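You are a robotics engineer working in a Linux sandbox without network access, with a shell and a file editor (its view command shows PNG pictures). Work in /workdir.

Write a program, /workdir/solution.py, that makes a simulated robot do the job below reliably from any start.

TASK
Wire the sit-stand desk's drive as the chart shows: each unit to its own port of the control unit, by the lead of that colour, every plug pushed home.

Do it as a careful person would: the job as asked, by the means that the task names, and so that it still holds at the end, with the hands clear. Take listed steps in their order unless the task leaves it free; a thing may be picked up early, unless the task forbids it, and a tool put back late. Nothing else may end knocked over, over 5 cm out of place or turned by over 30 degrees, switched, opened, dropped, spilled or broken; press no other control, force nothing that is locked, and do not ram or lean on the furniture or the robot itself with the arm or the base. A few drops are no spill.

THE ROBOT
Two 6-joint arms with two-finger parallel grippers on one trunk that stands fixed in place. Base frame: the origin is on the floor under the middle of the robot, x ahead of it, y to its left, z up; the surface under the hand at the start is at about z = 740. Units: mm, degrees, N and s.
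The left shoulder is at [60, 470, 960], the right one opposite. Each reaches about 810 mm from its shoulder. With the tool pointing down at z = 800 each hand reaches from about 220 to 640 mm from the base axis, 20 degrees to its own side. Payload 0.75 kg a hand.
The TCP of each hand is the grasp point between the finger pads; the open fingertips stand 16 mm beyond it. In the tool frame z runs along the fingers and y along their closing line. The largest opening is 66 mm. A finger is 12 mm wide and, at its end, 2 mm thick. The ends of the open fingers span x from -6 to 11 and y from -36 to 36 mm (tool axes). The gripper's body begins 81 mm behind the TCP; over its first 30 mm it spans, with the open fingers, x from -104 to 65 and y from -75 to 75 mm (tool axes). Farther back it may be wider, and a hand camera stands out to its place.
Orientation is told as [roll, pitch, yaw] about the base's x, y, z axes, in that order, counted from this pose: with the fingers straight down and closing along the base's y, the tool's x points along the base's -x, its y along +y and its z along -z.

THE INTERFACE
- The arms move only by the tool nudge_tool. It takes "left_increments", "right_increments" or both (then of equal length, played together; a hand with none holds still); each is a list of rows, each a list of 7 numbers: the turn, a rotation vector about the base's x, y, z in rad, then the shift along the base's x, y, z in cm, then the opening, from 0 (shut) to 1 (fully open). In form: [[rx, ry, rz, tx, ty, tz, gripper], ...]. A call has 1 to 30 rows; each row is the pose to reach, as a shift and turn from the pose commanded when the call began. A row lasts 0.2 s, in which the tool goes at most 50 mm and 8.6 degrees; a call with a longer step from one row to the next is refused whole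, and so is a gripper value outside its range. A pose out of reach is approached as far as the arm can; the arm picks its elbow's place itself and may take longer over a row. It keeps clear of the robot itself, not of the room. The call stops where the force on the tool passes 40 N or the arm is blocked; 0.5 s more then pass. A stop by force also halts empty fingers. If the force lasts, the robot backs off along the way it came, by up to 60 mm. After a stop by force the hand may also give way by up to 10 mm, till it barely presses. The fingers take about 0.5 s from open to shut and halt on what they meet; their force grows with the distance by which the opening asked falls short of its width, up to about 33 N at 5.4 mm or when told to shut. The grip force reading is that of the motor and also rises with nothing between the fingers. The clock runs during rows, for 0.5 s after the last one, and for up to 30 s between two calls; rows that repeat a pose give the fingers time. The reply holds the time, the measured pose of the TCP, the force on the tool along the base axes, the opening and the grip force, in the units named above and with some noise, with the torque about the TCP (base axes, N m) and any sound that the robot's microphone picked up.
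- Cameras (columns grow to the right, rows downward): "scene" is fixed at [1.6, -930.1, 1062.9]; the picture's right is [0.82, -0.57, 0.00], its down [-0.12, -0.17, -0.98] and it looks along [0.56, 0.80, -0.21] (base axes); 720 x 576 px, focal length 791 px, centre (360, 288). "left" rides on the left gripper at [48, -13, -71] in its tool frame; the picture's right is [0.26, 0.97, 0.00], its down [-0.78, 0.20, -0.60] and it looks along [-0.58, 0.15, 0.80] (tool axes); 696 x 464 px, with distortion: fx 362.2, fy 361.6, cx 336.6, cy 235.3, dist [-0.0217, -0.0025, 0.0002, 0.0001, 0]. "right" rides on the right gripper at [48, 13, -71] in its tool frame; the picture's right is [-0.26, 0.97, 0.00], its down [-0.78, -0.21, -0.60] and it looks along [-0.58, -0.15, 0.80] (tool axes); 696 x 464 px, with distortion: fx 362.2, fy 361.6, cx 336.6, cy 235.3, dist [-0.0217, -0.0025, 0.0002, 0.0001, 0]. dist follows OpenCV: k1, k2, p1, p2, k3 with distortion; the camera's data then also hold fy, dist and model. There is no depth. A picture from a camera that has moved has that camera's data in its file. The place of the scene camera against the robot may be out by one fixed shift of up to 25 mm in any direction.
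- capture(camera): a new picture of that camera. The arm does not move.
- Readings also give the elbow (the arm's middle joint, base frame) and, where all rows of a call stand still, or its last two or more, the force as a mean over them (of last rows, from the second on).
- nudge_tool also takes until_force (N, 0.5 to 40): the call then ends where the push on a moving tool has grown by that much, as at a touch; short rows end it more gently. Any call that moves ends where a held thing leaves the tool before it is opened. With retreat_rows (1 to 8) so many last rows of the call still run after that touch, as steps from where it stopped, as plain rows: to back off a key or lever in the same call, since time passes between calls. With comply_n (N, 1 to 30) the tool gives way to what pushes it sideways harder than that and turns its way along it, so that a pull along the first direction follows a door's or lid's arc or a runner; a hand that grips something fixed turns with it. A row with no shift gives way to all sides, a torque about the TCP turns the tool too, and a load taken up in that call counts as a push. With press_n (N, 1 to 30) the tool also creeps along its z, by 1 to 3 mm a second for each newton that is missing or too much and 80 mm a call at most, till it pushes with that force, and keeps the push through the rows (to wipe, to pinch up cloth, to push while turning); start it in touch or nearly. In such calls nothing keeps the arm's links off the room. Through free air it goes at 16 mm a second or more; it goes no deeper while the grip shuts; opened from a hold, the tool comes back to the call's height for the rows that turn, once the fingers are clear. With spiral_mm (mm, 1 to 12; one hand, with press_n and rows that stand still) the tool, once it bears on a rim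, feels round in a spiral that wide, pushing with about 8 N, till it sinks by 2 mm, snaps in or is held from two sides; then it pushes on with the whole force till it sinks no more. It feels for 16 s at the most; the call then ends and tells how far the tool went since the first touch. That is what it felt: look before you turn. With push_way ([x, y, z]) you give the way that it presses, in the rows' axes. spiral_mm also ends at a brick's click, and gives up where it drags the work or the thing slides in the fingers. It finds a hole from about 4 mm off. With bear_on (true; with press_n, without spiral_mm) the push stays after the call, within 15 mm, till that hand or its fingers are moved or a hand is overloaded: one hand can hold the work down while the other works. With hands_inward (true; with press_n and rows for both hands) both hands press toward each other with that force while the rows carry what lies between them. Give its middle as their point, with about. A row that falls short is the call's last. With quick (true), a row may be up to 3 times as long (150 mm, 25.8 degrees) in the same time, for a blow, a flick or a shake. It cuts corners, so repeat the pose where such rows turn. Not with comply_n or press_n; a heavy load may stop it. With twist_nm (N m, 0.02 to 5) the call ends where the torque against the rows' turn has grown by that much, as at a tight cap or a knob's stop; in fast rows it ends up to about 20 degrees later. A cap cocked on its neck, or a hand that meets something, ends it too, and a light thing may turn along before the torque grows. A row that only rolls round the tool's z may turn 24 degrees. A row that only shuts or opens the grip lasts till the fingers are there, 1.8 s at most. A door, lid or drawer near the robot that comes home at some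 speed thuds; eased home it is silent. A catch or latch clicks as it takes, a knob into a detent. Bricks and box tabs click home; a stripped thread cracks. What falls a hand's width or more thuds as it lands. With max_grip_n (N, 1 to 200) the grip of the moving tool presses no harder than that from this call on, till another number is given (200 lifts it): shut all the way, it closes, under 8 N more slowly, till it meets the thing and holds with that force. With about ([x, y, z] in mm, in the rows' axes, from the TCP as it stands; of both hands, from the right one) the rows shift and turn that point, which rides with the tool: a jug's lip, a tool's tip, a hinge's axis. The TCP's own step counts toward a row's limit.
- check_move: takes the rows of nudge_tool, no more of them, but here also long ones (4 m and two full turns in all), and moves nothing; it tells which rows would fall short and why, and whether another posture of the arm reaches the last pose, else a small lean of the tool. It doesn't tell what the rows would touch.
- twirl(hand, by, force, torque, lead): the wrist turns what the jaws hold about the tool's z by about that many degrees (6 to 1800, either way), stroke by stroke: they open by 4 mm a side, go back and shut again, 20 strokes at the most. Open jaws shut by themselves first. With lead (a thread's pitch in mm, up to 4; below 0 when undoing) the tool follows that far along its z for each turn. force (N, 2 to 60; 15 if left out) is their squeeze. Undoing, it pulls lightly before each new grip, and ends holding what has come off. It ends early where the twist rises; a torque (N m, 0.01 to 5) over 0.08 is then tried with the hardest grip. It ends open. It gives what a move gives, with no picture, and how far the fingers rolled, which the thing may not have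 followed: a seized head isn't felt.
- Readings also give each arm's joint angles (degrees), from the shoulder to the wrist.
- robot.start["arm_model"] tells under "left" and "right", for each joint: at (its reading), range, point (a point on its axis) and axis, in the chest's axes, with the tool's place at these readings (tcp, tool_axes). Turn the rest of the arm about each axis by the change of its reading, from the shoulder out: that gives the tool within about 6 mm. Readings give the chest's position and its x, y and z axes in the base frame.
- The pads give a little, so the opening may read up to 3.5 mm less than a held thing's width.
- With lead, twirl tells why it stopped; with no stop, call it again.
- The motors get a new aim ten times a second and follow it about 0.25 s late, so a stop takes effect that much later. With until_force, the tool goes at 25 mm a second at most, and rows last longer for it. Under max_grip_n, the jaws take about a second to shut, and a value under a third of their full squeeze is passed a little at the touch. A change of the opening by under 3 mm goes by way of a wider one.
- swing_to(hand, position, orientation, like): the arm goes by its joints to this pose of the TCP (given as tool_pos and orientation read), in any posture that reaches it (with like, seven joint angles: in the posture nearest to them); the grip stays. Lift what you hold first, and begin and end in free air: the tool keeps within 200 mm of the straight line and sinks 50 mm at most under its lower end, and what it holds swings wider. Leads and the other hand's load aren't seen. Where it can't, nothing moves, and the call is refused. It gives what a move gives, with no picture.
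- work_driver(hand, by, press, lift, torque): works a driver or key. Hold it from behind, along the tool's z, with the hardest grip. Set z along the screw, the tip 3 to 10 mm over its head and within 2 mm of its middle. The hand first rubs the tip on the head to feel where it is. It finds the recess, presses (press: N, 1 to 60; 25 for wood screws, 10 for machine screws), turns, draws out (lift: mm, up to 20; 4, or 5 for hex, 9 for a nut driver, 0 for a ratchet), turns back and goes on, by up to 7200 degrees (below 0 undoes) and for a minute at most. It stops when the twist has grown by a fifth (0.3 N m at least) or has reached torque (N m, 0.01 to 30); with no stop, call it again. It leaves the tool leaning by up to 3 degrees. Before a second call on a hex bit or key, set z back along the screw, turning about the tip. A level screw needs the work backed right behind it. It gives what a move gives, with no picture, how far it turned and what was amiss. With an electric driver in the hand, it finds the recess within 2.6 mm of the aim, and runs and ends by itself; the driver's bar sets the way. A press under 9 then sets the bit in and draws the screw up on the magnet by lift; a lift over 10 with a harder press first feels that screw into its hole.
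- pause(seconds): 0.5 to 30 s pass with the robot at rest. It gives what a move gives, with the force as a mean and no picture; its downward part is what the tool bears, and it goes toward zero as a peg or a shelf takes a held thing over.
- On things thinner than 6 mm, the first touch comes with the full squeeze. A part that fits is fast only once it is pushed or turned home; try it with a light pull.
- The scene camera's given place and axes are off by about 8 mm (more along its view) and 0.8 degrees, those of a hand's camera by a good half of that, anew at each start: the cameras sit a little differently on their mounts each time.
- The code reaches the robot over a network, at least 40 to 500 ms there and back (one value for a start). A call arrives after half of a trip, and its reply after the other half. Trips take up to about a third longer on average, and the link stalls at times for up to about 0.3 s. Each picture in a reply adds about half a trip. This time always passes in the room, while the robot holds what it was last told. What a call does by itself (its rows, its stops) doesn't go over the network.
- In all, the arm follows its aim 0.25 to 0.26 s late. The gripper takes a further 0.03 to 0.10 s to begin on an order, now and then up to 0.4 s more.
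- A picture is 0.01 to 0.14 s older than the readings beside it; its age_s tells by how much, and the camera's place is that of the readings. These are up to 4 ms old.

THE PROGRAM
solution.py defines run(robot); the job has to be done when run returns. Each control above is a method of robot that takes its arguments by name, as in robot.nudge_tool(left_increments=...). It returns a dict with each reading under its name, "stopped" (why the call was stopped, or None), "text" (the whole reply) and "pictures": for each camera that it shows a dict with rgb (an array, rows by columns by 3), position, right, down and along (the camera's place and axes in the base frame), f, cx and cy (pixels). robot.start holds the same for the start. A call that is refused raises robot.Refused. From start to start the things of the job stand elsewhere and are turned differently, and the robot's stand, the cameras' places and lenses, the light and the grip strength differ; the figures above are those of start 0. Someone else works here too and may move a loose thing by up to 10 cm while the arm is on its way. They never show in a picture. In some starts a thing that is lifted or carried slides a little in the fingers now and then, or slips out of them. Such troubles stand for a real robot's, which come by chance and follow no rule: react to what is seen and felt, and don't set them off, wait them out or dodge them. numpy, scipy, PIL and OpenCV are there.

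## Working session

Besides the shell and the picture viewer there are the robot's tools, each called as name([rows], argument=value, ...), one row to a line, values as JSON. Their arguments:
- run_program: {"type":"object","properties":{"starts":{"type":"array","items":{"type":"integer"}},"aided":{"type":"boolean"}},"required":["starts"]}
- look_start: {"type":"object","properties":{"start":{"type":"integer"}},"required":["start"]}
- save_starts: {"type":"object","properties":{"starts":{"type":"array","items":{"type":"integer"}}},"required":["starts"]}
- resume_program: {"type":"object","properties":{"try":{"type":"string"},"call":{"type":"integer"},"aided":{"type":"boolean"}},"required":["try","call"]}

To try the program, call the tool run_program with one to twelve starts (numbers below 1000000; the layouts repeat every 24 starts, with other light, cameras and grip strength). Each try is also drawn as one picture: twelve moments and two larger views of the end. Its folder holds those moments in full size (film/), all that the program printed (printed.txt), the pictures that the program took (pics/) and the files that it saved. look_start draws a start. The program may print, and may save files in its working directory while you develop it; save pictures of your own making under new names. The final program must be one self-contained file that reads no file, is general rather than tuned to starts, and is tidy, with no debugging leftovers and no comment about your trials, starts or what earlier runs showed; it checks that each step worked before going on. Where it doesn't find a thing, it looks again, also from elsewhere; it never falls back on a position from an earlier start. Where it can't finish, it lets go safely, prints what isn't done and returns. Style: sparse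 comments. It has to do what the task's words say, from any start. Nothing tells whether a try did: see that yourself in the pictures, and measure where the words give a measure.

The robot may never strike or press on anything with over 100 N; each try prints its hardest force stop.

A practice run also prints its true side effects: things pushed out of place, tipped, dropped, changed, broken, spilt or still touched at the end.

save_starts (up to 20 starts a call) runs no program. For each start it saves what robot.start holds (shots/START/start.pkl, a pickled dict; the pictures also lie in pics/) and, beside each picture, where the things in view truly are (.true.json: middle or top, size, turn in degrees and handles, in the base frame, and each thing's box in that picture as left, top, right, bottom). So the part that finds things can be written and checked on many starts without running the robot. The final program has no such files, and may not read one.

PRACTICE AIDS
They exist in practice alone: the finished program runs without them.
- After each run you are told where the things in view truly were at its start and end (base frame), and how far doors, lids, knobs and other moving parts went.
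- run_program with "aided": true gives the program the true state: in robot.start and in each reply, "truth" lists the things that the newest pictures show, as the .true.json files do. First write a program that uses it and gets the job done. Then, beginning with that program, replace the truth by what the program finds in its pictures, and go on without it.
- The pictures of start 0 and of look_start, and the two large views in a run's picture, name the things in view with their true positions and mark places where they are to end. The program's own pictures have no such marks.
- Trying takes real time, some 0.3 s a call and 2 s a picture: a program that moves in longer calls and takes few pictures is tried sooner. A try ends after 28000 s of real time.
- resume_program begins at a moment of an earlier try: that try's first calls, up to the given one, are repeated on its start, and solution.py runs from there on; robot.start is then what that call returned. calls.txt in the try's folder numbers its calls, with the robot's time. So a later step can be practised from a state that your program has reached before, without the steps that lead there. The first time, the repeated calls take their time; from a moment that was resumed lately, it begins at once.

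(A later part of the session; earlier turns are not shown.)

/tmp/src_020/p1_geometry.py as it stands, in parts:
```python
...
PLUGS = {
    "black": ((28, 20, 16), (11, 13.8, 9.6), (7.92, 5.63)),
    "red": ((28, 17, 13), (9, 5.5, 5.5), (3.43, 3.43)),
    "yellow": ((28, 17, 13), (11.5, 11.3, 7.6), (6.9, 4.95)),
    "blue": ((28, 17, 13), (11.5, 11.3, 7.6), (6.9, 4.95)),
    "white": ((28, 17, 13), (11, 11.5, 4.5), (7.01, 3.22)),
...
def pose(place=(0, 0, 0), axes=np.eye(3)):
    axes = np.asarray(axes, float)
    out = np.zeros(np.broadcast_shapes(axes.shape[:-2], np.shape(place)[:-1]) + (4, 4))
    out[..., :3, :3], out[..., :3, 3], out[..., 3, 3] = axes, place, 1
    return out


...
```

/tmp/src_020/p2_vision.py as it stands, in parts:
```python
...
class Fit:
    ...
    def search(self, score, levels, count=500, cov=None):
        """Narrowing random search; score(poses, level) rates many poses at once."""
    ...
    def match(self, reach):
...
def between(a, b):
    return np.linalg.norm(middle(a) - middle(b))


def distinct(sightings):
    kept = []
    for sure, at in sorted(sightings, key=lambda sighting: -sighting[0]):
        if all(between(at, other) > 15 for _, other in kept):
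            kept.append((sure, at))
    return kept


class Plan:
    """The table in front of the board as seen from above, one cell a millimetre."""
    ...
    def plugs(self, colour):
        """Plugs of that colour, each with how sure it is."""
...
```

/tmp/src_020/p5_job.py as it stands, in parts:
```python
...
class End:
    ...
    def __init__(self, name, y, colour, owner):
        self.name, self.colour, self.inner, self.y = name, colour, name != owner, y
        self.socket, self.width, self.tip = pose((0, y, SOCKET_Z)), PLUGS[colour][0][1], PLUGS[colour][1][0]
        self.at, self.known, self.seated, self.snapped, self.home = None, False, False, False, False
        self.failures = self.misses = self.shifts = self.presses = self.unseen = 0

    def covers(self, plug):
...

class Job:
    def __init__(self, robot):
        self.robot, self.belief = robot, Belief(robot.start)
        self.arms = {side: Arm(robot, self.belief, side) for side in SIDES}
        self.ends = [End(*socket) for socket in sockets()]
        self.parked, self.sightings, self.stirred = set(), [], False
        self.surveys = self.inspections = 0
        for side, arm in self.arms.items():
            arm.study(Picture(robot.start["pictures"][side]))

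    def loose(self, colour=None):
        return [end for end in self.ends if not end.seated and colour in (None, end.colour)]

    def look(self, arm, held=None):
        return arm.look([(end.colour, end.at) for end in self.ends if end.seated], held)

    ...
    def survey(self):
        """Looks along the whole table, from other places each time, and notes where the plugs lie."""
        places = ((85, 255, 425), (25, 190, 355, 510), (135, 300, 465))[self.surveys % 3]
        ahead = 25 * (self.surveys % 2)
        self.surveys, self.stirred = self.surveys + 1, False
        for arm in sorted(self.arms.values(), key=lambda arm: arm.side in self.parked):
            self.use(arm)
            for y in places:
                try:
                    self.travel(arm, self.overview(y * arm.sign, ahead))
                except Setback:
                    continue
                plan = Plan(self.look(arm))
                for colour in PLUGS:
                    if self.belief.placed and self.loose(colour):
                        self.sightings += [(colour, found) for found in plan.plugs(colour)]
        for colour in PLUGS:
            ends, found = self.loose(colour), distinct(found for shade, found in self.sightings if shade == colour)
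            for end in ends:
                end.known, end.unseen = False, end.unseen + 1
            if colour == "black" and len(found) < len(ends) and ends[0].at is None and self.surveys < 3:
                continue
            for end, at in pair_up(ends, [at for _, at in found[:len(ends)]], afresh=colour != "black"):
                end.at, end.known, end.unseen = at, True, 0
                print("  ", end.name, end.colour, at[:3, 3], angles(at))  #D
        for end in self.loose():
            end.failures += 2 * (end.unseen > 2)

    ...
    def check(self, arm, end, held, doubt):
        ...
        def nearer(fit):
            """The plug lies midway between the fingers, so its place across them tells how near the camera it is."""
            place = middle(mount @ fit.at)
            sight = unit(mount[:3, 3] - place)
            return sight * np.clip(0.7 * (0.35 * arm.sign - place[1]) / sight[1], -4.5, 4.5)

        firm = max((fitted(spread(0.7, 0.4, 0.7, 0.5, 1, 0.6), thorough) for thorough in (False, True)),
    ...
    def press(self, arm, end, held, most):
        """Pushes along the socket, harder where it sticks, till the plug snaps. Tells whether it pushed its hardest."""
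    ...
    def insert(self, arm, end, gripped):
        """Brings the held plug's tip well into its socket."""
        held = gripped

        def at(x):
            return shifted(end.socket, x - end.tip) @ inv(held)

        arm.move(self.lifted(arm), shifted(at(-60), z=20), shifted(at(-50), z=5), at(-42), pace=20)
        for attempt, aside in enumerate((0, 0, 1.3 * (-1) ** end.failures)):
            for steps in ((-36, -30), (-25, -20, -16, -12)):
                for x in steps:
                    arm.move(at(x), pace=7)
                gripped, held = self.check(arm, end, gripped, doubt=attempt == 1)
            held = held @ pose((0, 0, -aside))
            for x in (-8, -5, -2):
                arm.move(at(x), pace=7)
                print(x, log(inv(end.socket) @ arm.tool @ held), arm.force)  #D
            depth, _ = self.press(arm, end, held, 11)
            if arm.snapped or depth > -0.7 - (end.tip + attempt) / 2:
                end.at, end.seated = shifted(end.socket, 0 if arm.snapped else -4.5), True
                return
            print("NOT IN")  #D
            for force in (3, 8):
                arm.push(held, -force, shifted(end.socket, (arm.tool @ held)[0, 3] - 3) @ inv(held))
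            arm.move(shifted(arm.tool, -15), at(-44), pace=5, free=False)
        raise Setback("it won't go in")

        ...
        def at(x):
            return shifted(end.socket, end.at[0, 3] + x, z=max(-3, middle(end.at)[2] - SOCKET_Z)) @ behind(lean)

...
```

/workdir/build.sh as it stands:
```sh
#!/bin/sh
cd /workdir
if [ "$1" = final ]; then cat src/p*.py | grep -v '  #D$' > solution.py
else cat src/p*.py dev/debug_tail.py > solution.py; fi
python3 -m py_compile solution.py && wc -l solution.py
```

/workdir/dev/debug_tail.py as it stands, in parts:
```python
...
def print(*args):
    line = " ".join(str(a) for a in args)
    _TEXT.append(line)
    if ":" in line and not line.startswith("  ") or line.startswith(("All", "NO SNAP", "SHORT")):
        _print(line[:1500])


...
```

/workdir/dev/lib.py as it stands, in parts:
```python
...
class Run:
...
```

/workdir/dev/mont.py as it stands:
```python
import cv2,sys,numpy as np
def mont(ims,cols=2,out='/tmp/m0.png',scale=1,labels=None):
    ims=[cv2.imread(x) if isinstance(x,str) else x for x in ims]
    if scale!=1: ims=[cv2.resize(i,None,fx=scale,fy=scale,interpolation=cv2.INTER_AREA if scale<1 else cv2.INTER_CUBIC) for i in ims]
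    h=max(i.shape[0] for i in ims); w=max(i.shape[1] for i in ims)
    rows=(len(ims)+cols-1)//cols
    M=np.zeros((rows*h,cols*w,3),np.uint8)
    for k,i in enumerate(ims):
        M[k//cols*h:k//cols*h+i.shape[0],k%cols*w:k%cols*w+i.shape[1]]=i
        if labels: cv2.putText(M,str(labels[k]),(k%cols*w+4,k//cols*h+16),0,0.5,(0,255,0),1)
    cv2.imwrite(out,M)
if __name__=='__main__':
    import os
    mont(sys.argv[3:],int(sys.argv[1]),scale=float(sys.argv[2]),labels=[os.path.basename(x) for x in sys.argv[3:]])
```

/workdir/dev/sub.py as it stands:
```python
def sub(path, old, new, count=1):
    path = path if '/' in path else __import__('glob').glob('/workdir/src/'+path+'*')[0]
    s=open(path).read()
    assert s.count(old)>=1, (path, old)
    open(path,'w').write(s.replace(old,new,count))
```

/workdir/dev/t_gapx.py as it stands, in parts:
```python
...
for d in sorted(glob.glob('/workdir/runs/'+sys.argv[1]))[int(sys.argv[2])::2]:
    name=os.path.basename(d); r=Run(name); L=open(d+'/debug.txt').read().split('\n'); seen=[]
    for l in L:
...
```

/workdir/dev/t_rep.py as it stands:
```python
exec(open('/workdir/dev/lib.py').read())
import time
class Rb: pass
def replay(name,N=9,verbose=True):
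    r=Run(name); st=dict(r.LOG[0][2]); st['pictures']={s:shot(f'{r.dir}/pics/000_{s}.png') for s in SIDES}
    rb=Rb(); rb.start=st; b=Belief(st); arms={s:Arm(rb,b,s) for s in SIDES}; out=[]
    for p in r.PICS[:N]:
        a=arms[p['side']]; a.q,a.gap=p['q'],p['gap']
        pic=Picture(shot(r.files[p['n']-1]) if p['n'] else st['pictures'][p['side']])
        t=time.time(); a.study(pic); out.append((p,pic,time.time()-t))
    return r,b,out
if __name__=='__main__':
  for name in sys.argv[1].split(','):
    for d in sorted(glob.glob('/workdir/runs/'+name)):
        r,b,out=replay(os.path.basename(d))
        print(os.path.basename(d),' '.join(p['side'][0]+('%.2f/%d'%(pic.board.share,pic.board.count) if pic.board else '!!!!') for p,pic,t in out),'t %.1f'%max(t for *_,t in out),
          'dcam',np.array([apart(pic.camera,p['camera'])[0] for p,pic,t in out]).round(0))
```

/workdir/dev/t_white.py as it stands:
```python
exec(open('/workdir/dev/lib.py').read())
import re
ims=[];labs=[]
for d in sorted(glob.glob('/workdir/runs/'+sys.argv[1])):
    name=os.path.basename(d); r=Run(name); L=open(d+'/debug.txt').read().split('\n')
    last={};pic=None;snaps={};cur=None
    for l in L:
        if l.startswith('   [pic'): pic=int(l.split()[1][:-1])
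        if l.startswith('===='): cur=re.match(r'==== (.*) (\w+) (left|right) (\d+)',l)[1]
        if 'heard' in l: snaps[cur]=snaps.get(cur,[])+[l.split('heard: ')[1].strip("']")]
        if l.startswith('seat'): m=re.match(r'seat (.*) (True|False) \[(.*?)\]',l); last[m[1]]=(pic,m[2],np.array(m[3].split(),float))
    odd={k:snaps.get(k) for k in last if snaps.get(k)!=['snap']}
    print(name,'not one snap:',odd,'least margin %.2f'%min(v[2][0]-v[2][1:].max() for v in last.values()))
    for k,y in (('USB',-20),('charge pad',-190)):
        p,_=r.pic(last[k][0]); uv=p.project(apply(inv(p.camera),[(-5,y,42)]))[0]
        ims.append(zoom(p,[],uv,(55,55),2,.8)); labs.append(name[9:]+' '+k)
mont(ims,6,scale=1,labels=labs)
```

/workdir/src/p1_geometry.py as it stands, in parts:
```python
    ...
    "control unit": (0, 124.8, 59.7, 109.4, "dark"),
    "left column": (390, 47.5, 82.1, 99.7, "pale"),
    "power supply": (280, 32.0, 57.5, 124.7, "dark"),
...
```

```bash
cd /workdir && cat > dev/t_sur.py <<'EOF'
exec(open('/workdir/dev/t_rep.py').read().split("if __name__")[0])
from multiprocessing import Pool
def one(d):
    name=os.path.basename(d); r=Run(name)
    L=open(d+'/debug.txt').read().split('\n'); N=2
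    for l in L:
        if l.startswith('   [pic'): N+=1
        elif l.startswith('   left column') or l.startswith('   M1') or l.startswith('found'): break
    r,b,out=replay(name,N); S=[]
    for p,pic,t in out[2:]:
        if pic.board:
            plan=Plan(pic); S+=[(c,f) for c in PLUGS for f in plan.plugs(c)]
    s=name+' '+''.join('.' if pic.board else '!' for p,pic,t in out)
    for c in PLUGS:
        f=distinct(f for k,f in S if k==c); n=4 if c=='black' else 2
        s+=' %s:%d %.2f'%(c[:3],len(f),f[min(n,len(f))-1][0] if f else 0)+(' extra %.2f'%f[n][0] if len(f)>n else '')
    f=sorted([at for _,at in distinct(f for k,f in S if k=='black')[:4]],key=lambda a:a[1,3])
    return s+' '+str([int(between(a,b)) for a,b in zip(f,f[1:])])
ds=[d for n in sys.argv[1].split(',') for d in sorted(glob.glob('/workdir/runs/'+n))]
cv2.setNumThreads(1)
with Pool(2) as P:
    for s in P.imap(one,ds): print(s)
EOF
OMP_NUM_THREADS=1 python3 dev/t_sur.py '019_*,020_*'
```

```text
019_start24 .............. bla:4 0.61 red:2 2.09 yel:2 2.02 blu:2 2.09 whi:2 1.78 [390, 94, 392]
019_start25 .!...... bla:4 1.76 red:2 2.08 yel:2 2.01 blu:2 2.00 whi:3 1.67 extra 0.83 [390, 154, 390]
019_start27 ....... bla:4 1.88 red:2 2.03 yel:2 1.91 blu:2 2.06 whi:2 1.74 [390, 81, 388]
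019_start28 ........ bla:4 1.55 red:2 2.04 yel:2 1.98 blu:2 2.06 whi:2 1.75 [390, 144, 390]
019_start29 ........ bla:4 1.77 red:2 2.07 yel:2 2.05 blu:2 1.91 whi:2 1.72 [390, 78, 390]
019_start32 ....... bla:4 1.70 red:2 1.58 yel:1 2.08 blu:3 1.95 extra 0.79 whi:2 1.84 [385, 69, 387]
019_start33 ........ bla:4 1.46 red:2 2.12 yel:2 2.07 blu:2 1.72 whi:2 1.68 [389, 139, 390]
019_start34 ........ bla:4 1.74 red:2 2.01 yel:2 1.96 blu:2 2.10 whi:2 1.56 [389, 107, 389]
019_start35 ........ bla:4 1.72 red:2 2.14 yel:2 1.81 blu:2 2.02 whi:2 1.78 [390, 90, 390]
019_start36 ........ bla:4 1.90 red:2 2.05 yel:2 1.97 blu:2 2.01 whi:2 1.70 [390, 108, 390]
019_start38 ....... bla:4 1.82 red:1 2.10 yel:2 1.92 blu:2 2.03 whi:2 1.85 [390, 142, 392]
019_start40 .............. bla:4 1.92 red:2 2.09 yel:2 2.01 blu:2 2.02 whi:2 1.78 [388, 101, 389]
020_start26 .!...... bla:4 1.72 red:2 1.99 yel:2 2.01 blu:2 1.93 whi:2 1.70 [392, 67, 390]
020_start30 ........ bla:4 1.81 red:2 1.97 yel:2 1.86 blu:2 1.94 whi:2 1.31 [390, 87, 390]
020_start31 ........ bla:4 1.78 red:2 1.96 yel:2 2.09 blu:2 2.02 whi:2 1.90 [390, 91, 390]
020_start37 ........ bla:4 1.99 red:2 1.98 yel:2 1.77 blu:2 1.98 whi:2 1.76 [390, 69, 388]
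020_start39 ........ bla:4 1.83 red:2 1.94 yel:2 2.04 blu:2 1.98 whi:2 1.68 [391, 124, 390]
020_start41 ........ bla:4 1.73 red:2 1.82 yel:2 2.15 blu:2 2.01 whi:2 1.80 [391, 110, 387]
020_start42 .............. bla:4 1.69 red:2 2.00 yel:2 2.27 blu:2 2.13 whi:2 1.83 [390, 85, 388]
020_start43 ....... bla:4 1.65 red:1 2.24 yel:2 1.93 blu:2 2.11 whi:2 1.82 [390, 69, 393]
020_start44 ....... bla:4 1.74 red:2 2.04 yel:2 1.87 blu:2 1.97 whi:2 2.04 [390, 96, 391]
020_start45 ........ bla:4 1.81 red:2 1.99 yel:2 1.54 blu:2 2.08 whi:2 1.72 [390, 60, 389]
020_start46 ........ bla:4 1.72 red:2 1.94 yel:2 2.11 blu:2 1.91 whi:2 1.82 [386, 176, 390]
020_start47 ........ bla:4 1.92 red:2 2.01 yel:2 2.00 blu:2 1.77 whi:2 1.66 [390, 110, 390]
```

```bash
cd /workdir && grep -v "^   \[pic\|^   board" runs/020_start39/debug.txt | grep -E "^====|NOT IN|nearer|: |NO SNAP|SLID" | cut -c1-110 | awk '/^nearer/{printf "%s ", $2; next} {print}' | head -120; grep -n "PLUGS = " -A8 src/p1_geometry.py
```

```text
==== DC red left 15 True False [-13.83   0.    12.13]
-4.0 -4.3 DC: it isn't properly in the socket
==== DC red left 15 True True [-13.83   0.    15.33]
DC: the fingers missed it
==== USB white right 30 True False [-17.8    0.    13.02]
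==== KEYS blue right 15 True False [-13.83   0.    12.13]
0.0 0.1    !! 134 182.1 ['heard: snap']
==== DC red left 15 True False [-13.83   0.    12.13]
==== M1 black left 25 True False [-16.48   0.    11.36]
-3.3 -3.0    !! 209 274.7 ['heard: snap']
==== M2 black right 15 True False [-13.83   0.    10.63]
-0.4 -0.0    !! 264 342.5 ['heard: snap']
==== SENSE yellow left 40 True False [-20.4   0.   13.1]
-2.8 -3.1 NO SNAP
   !! 338 432.8 ['heard: snap']
==== USB white right 30 True False [-17.8    0.    13.02]
1.0 SLID
-2.2    !! 396 506.0 ['heard: snap']
==== USB white right 30 True True [-17.8    0.    13.02]
==== power supply red left 15 True False [-13.83   0.    12.13]
-4.5 -4.5 power supply: it isn't properly in the socket
==== keypad blue right 12 True False [-13.04   0.    11.81]
-0.5 -0.6    !! 530 670.9 ['heard: snap']
==== left column black left 12 True False [-13.04   0.    10.31]
-4.5 -4.5 NOT IN
-4.5 -4.5 left column: it isn't properly in the socket
==== right column black right 12 True False [-13.04   0.    10.31]
-1.5 -1.4    !! 646 811.2 ['heard: snap']
==== charge pad white right 15 True False [-13.83   0.    12.13]
-0.0 SLID
-3.7    !! 702 880.6 ['heard: snap']
==== DC red left 15 True False [-13.83   0.    12.13]
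SLID
-4.5 -4.5 DC: it isn't properly in the socket
==== power supply red left 15 True True [-13.83   0.    15.33]
power supply: the fingers missed it
==== left column black left 15 True True [-13.83   0.    13.83]
left column: the fingers missed it
==== bump sensor yellow left 15 True False [-13.83   0.    12.13]
-4.5 -4.5 NOT IN
-4.5 -4.5 NOT IN
-4.5 -4.5    !! 913 1152.1 ['heard: snap']
==== DC red left 15 True True [-13.83   0.    15.33]
DC: the fingers missed it
==== power supply red left 15 True False [-13.83   0.    12.13]
-4.5 -4.5 NOT IN
SLID
-4.5 -4.5 power supply: it isn't properly in the socket
==== left column black left 15 True False [-13.83   0.    10.63]
-4.5 -4.5 NOT IN
-4.5 -4.5 left column: it isn't properly in the socket
==== DC red left 12 True False [-13.04   0.    11.81]
   !! 1077 1356.9 ['stopped in row 4 (left hand): the force on the tool passed its limit at 40 N (the readings
DC: stopped in row 4 (left hand): the force on the tool passed its limit at 40 N (the readings are from after 
==== power supply red left 15 True True [-13.83   0.    15.33]
power supply: the fingers missed it
==== left column black left 15 True True [-13.83   0.    13.83]
left column: the fingers missed it
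==== DC red left 15 True False [-13.83   0.    15.33]
-4.5 -4.5 DC: it isn't properly in the socket
==== power supply red left 15 True False [-13.83   0.    12.13]
-4.5 -4.5 power supply: it isn't properly in the socket
==== left column black left 15 True False [-13.83   0.    10.63]
-4.5 -4.5 NOT IN
-4.5 -4.5 left column: it isn't properly in the socket
==== DC red left 15 True True [-13.83   0.    15.33]
DC: the fingers missed it
==== power supply red left 15 True True [-13.83   0.    15.33]
power supply: the fingers missed it
==== left column black left 15 True True [-13.83   0.    13.83]
left column: the fingers missed it
==== DC red left 20 True False [-15.15   0.    12.56]
   !! 1388 1772.8 ['heard: pop']
-4.5 -4.5 DC: it isn't properly in the socket
==== power supply red left 15 True False [-13.83   0.    12.13]
-4.5 -4.5 power supply: it isn't properly in the socket
==== left column black left 15 True False [-13.83   0.    10.63]
-4.5 -4.5 NOT IN
-4.5 -4.5 left column: it isn't properly in the socket
==== DC red left 15 True True [-13.83   0.    15.33]
DC: the fingers missed it
==== power supply red left 15 True True [-13.83   0.    15.33]
power supply: the fingers missed it
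==== power supply red left 15 True False [-13.83   0.    12.13]
-4.5 -4.5 power supply: it isn't properly in the socket
==== left column black left 15 True True [-13.83   0.    13.83]
left column: the fingers missed it
==== left column black left 15 True False [-13.83   0.    10.63]
-4.5 -4.5    !! 1695 2158.2 ['heard: snap']
==== M1 black left 25 True True [-16.48   0.    14.56]
M1: the fingers missed it
==== DC red left 15 True False [-13.83   0.    12.13]
==== M1 black left 35 True False [-19.12   0.    11.54]
M1: the fingers missed it
==== M1 black left 25 True False [-16.48   0.    14.56]
-1.7 -3.1    !! 1832 2353.5 ['heard: snap']
==== SENSE yellow left 40 True True [-20.4   0.   13.1]
Not plugged in: DC, power supply.
39:PLUGS = {
40-    "black": ((28, 20, 16), (11, 13.8, 9.6), (7.92, 5.63)),
41-    "red": ((28, 17, 13), (9, 5.5, 5.5), (3.43, 3.43)),
42-    "yellow": ((28, 17, 13), (11.5, 11.3, 7.6), (6.9, 4.95)),
43-    "blue": ((28, 17, 13), (11.5, 11.3, 7.6), (6.9, 4.95)),
44-    "white": ((28, 17, 13), (11, 11.5, 4.5), (7.01, 3.22)),
45-}
46-BOOT = (11.0, 4.4, 2.8)
47-MIDDLE = np.array([-14.0, 0.0, 0.0])
```

```bash
cd /workdir && python3 - <<'EOF'
import sys; sys.path.insert(0,'dev')
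from sub import sub
sub('p5','''                plan = Plan(self.look(arm))
                for colour in PLUGS:
                    if self.belief.placed and self.loose(colour):
                        self.sightings += [(colour, found) for found in plan.plugs(colour)]
''','''                plan = Plan(self.look(arm))
                for colour in PLUGS:
                    if plan.picture.board and self.loose(colour):
                        self.sightings += [(colour, found) for found in plan.plugs(colour)]
''')
sub('p5','''            if colour == "black" and len(found) < len(ends) and ends[0].at is None and self.surveys < 3:
                continue
''','''            if colour == "black" and ends and ends[0].at is None and self.surveys < 4 and not side_by_side(found):
                continue
''')
sub('p5','''class Job:
''','''def side_by_side(found):
    """Whether the surest sightings are the ends of two like leads, one to the left of the other."""
    row = sorted((at for _, at in found[:4]), key=lambda at: at[1, 3])
    spans = [between(a, b) for a, b in zip(row, row[1:])]
    return len(spans) == 3 and abs(spans[0] - spans[2]) < 30 < spans[1]


class Job:
''')
sub('p5','''            return sight * np.clip(0.7 * (0.35 * arm.sign - place[1]) / sight[1], -4.5, 4.5)
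''','''            return sight * np.clip(0.6 + (0.42 * arm.sign - place[1]) * sight[1] / (sight[1] ** 2 + 0.024), -2.5, 4)
''')
sub('p5','''            held = held @ pose((0, 0, -aside))
''','''            held = held @ pose((-end.bias, 0, end.bias - aside))
''')
sub('p5','''            depth, _ = self.press(arm, end, held, 11)
''','''            depth, _ = self.press(arm, end, held, 11)
            # The camera looks down at a slant, so a tip that stalls late also sits higher than it seemed.
            late = depth + end.tip - 0.9
            end.bias += 0.65 * late * (abs(late) < 4.5)
''')
sub('p5','''            print("NOT IN")  #D
''','''            print("NOT IN", round(late, 1), round(end.bias, 1))  #D
''')
sub('p5','''        self.failures = self.misses = self.shifts = self.presses = self.unseen = 0
''','''        self.failures = self.misses = self.shifts = self.presses = self.unseen = self.bias = 0
''')
EOF
grep -n "placed" src/*.py; grep -n "unseen" src/p5_job.py
```

```text
36:        self.failures = self.misses = self.shifts = self.presses = self.unseen = self.bias = 0
143:                end.known, end.unseen = False, end.unseen + 1
147:                end.at, end.known, end.unseen = at, True, 0
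150:            end.failures += 2 * (end.unseen > 2)
493:            ready = end and all(other.known or other.unseen > 2 for other in wanted) and (end.inner or not self.stirred)
```

```bash
cd /workdir && python3 - <<'EOF'
import sys; sys.path.insert(0,'dev')
from sub import sub
sub('p5','self.surveys < 4 and','self.surveys < 3 and')
EOF
for s in 26 30 31 37 41 42 43 44 45 46 47; do echo "--- $s"; grep -v "^   \[pic\|^   board" runs/020_start$s/debug.txt | awk '/^====/{h=$0} /NOT IN|NO SNAP|SHORT|^[A-Za-z0-9 ]*: |stopped|pop|thud/{ if(h!=""){print h; h=""}; print "      " $0}' | cut -c1-130; done
```

```text
--- 26
==== USB white right 20 True False [-15.15   0.    12.56]
      SHORT USB 1.2
==== right column black right 9 True False [-12.26   0.     9.95]
      NOT IN
--- 30
==== SENSE yellow left 20 True False [-15.15   0.    12.56]
      NO SNAP
      NO SNAP
==== left column black left 9 True False [-12.26   0.     9.95]
      NOT IN
      NOT IN
      NOT IN
      left column: it won't go in
--- 31
==== bump sensor yellow left 15 True False [-13.83   0.    12.13]
      NOT IN
--- 37
--- 41
==== M1 black right 25 True False [-16.48   0.    11.36]
      NOT IN
==== right column black right 12 True False [-13.04   0.    10.31]
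      NOT IN
      NOT IN
      right column: it isn't properly in the socket
==== right column black right 15 True True [-13.83   0.    13.83]
      right column: the fingers missed it
--- 42
==== power supply red left 15 True False [-13.83   0.    12.13]
      NOT IN
==== bump sensor yellow left 30 True False [-17.8    0.    13.02]
      NOT IN
      NOT IN
--- 43
==== bump sensor yellow left 35 True False [-19.12   0.    13.04]
      NOT IN
--- 44
==== M1 black right 25 True False [-16.48   0.    11.36]
      M2: it isn't where it was
==== bump sensor yellow left 20 True False [-15.15   0.    12.56]
      NOT IN
==== charge pad white right 15 True False [-13.83   0.    12.13]
      SHORT M1 0.0
      SHORT SENSE 0.86
==== SENSE yellow right 15 True True [-13.83   0.    12.13]
         !! 779 1018.2 ['stopped in row 3 (right hand): the force on the tool passed its limit at 40 N (the readings are from afte
--- 45
--- 46
==== M1 black left 15 True False [-13.83   0.    10.63]
      NOT IN
      NOT IN
      NOT IN
      M1: it won't go in
==== M1 black left 15 True False [-13.83   0.    10.63]
      NOT IN
==== USB white right 35 True False [-19.12   0.    13.04]
      NOT IN
--- 47
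      KEYS: it isn't where it was
==== USB white right 20 True False [-15.15   0.    12.56]
         !! 378 487.7 ['stopped in row 3 (right hand): the force on the tool passed its limit at 40 N (the readings are from after
```

```bash
cd /workdir && python3 dev/t_white.py '020_*'
```

```text
020_start26 not one snap: {} least margin 0.08
020_start30 not one snap: {} least margin 0.04
020_start31 not one snap: {} least margin 0.07
020_start37 not one snap: {} least margin 0.06
020_start39 not one snap: {'DC': ['pop'], 'M1': ['snap', 'snap'], 'power supply': None} least margin -0.04
020_start41 not one snap: {} least margin 0.09
020_start42 not one snap: {} least margin 0.06
020_start43 not one snap: {} least margin 0.11
020_start44 not one snap: {} least margin 0.04
020_start45 not one snap: {} least margin 0.07
020_start46 not one snap: {} least margin 0.03
020_start47 not one snap: {} least margin 0.07
```

```bash
cd /workdir && cat > dev/t_not.py <<'EOF'
exec(open('/workdir/dev/lib.py').read())
import re
for d in [d for n in sys.argv[1].split(',') for d in sorted(glob.glob('/workdir/runs/'+n))]:
    if 'start39' in d and '020' in d: continue
    L=open(d+'/debug.txt').read().split('\n'); near=None
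    for l in L:
        if l.startswith('===='): m=re.match(r'==== (.*) (\w+) (left|right) (\d+)',l); tip=PLUGS[m[2]][1][0]; bad=False
        if l.startswith('nearer'): near=l.split()[1]
        if l.startswith('push ') and not l.startswith('push on'): off=np.array(re.search(r'\[(.*?)\]',l)[1].split(),float)
        if l.startswith('NOT IN'):
            print(os.path.basename(d),m[1],m[3],m[4],'near',near,'late %.1f'%(off[0]+tip-.9),'yz',off[1:3]); bad=True
        if 'heard: snap' in l and bad: print('      snap near',near,off[:3]); bad=False
EOF
python3 dev/t_not.py '020_*'
```

```text
020_start26 right column right 9 near -1.1 late 2.0 yz [-0.03 -0.85]
      snap near -1.3 [-0.51 -0.24 -1.01]
020_start30 left column left 9 near -1.6 late -0.0 yz [-0.84  1.05]
020_start30 left column left 9 near -1.5 late 0.2 yz [-0.48  0.85]
020_start30 left column left 9 near -1.5 late 0.2 yz [-0.28  0.14]
020_start31 bump sensor left 15 near 1.4 late -0.9 yz [-1.15 -0.61]
      snap near 1.4 [-1.23  0.43  0.06]
020_start41 M1 right 25 near -0.4 late 2.5 yz [1.03 0.57]
      snap near 0.9 [-2.35  0.67 -0.07]
020_start41 right column right 12 near -0.9 late 2.0 yz [-0.06 -0.95]
020_start41 right column right 12 near -0.6 late 2.7 yz [-0.68 -0.28]
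020_start42 power supply left 15 near -0.3 late 2.0 yz [ 0.12 -0.65]
      snap near -0.9 [-1.96  0.24 -0.45]
020_start42 bump sensor left 30 near 1.8 late -0.4 yz [-1.86 -1.59]
020_start42 bump sensor left 30 near -0.1 late -0.5 yz [-0.73  0.63]
      snap near 0.3 [-3.22 -0.21  1.58]
020_start43 bump sensor left 35 near 0.8 late -0.6 yz [-1.88 -0.59]
      snap near 0.5 [-3.08 -0.94  0.57]
020_start44 bump sensor left 20 near 2.9 late -1.5 yz [-1.52 -0.95]
      snap near 2.8 [-2.79  0.43  0.27]
020_start46 M1 left 15 near -0.9 late 1.4 yz [-1.41 -0.74]
020_start46 M1 left 15 near -0.7 late 1.4 yz [-0.02  0.22]
020_start46 M1 left 15 near -0.4 late 1.0 yz [-1.63 -1.04]
020_start46 M1 left 15 near -0.2 late 1.1 yz [-1.94 -0.88]
      snap near -0.4 [-3.22  0.53 -0.95]
020_start46 USB right 35 near -1.8 late 3.4 yz [ 0.62 -0.55]
      snap near -1.7 [-0.31  0.07  1.24]
```

View /tmp/m0.png

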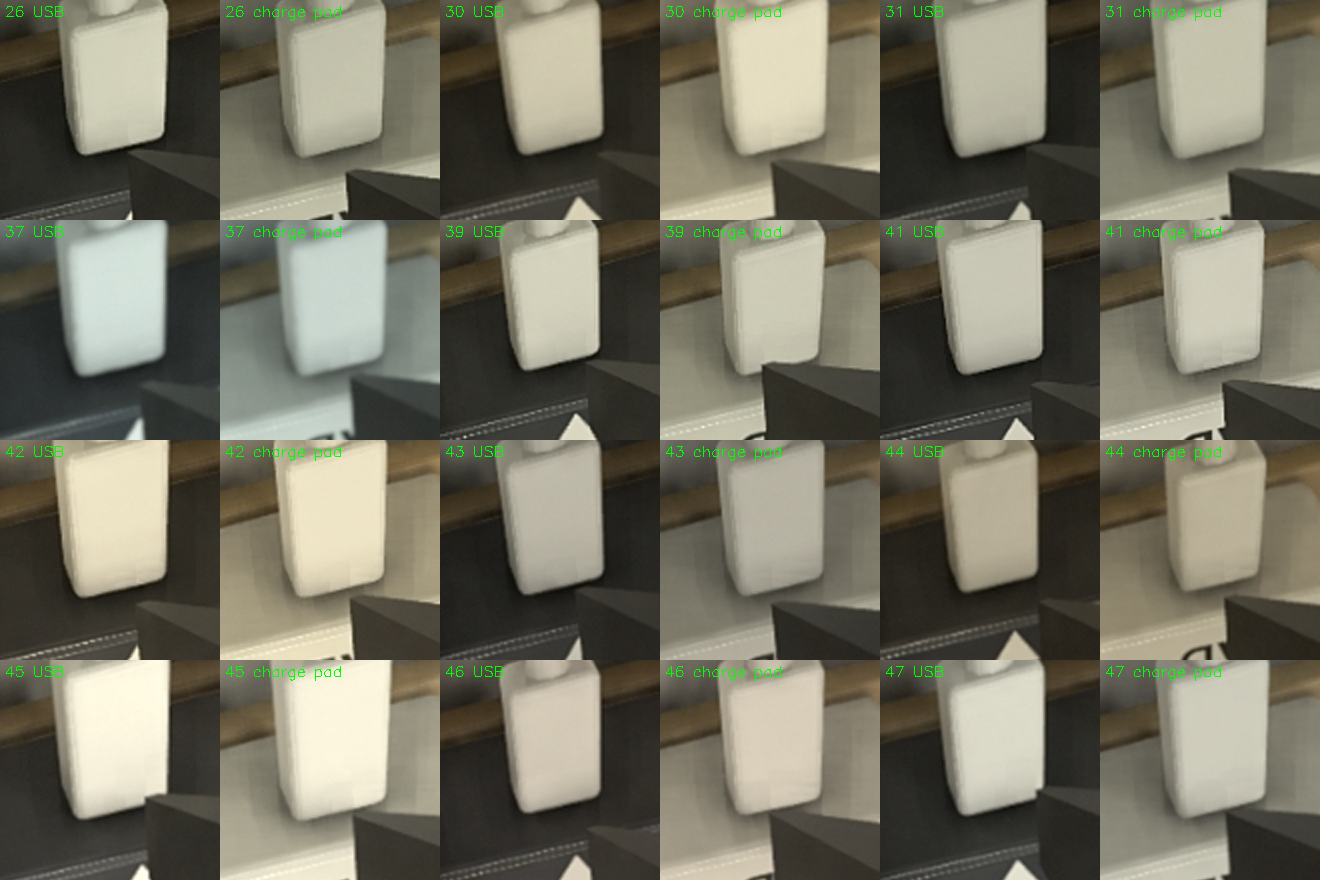

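```bash
cd /workdir && ./build.sh && python3 -c "import ast;ast.parse(open('solution.py').read())"
```

```text
1563 solution.py
```

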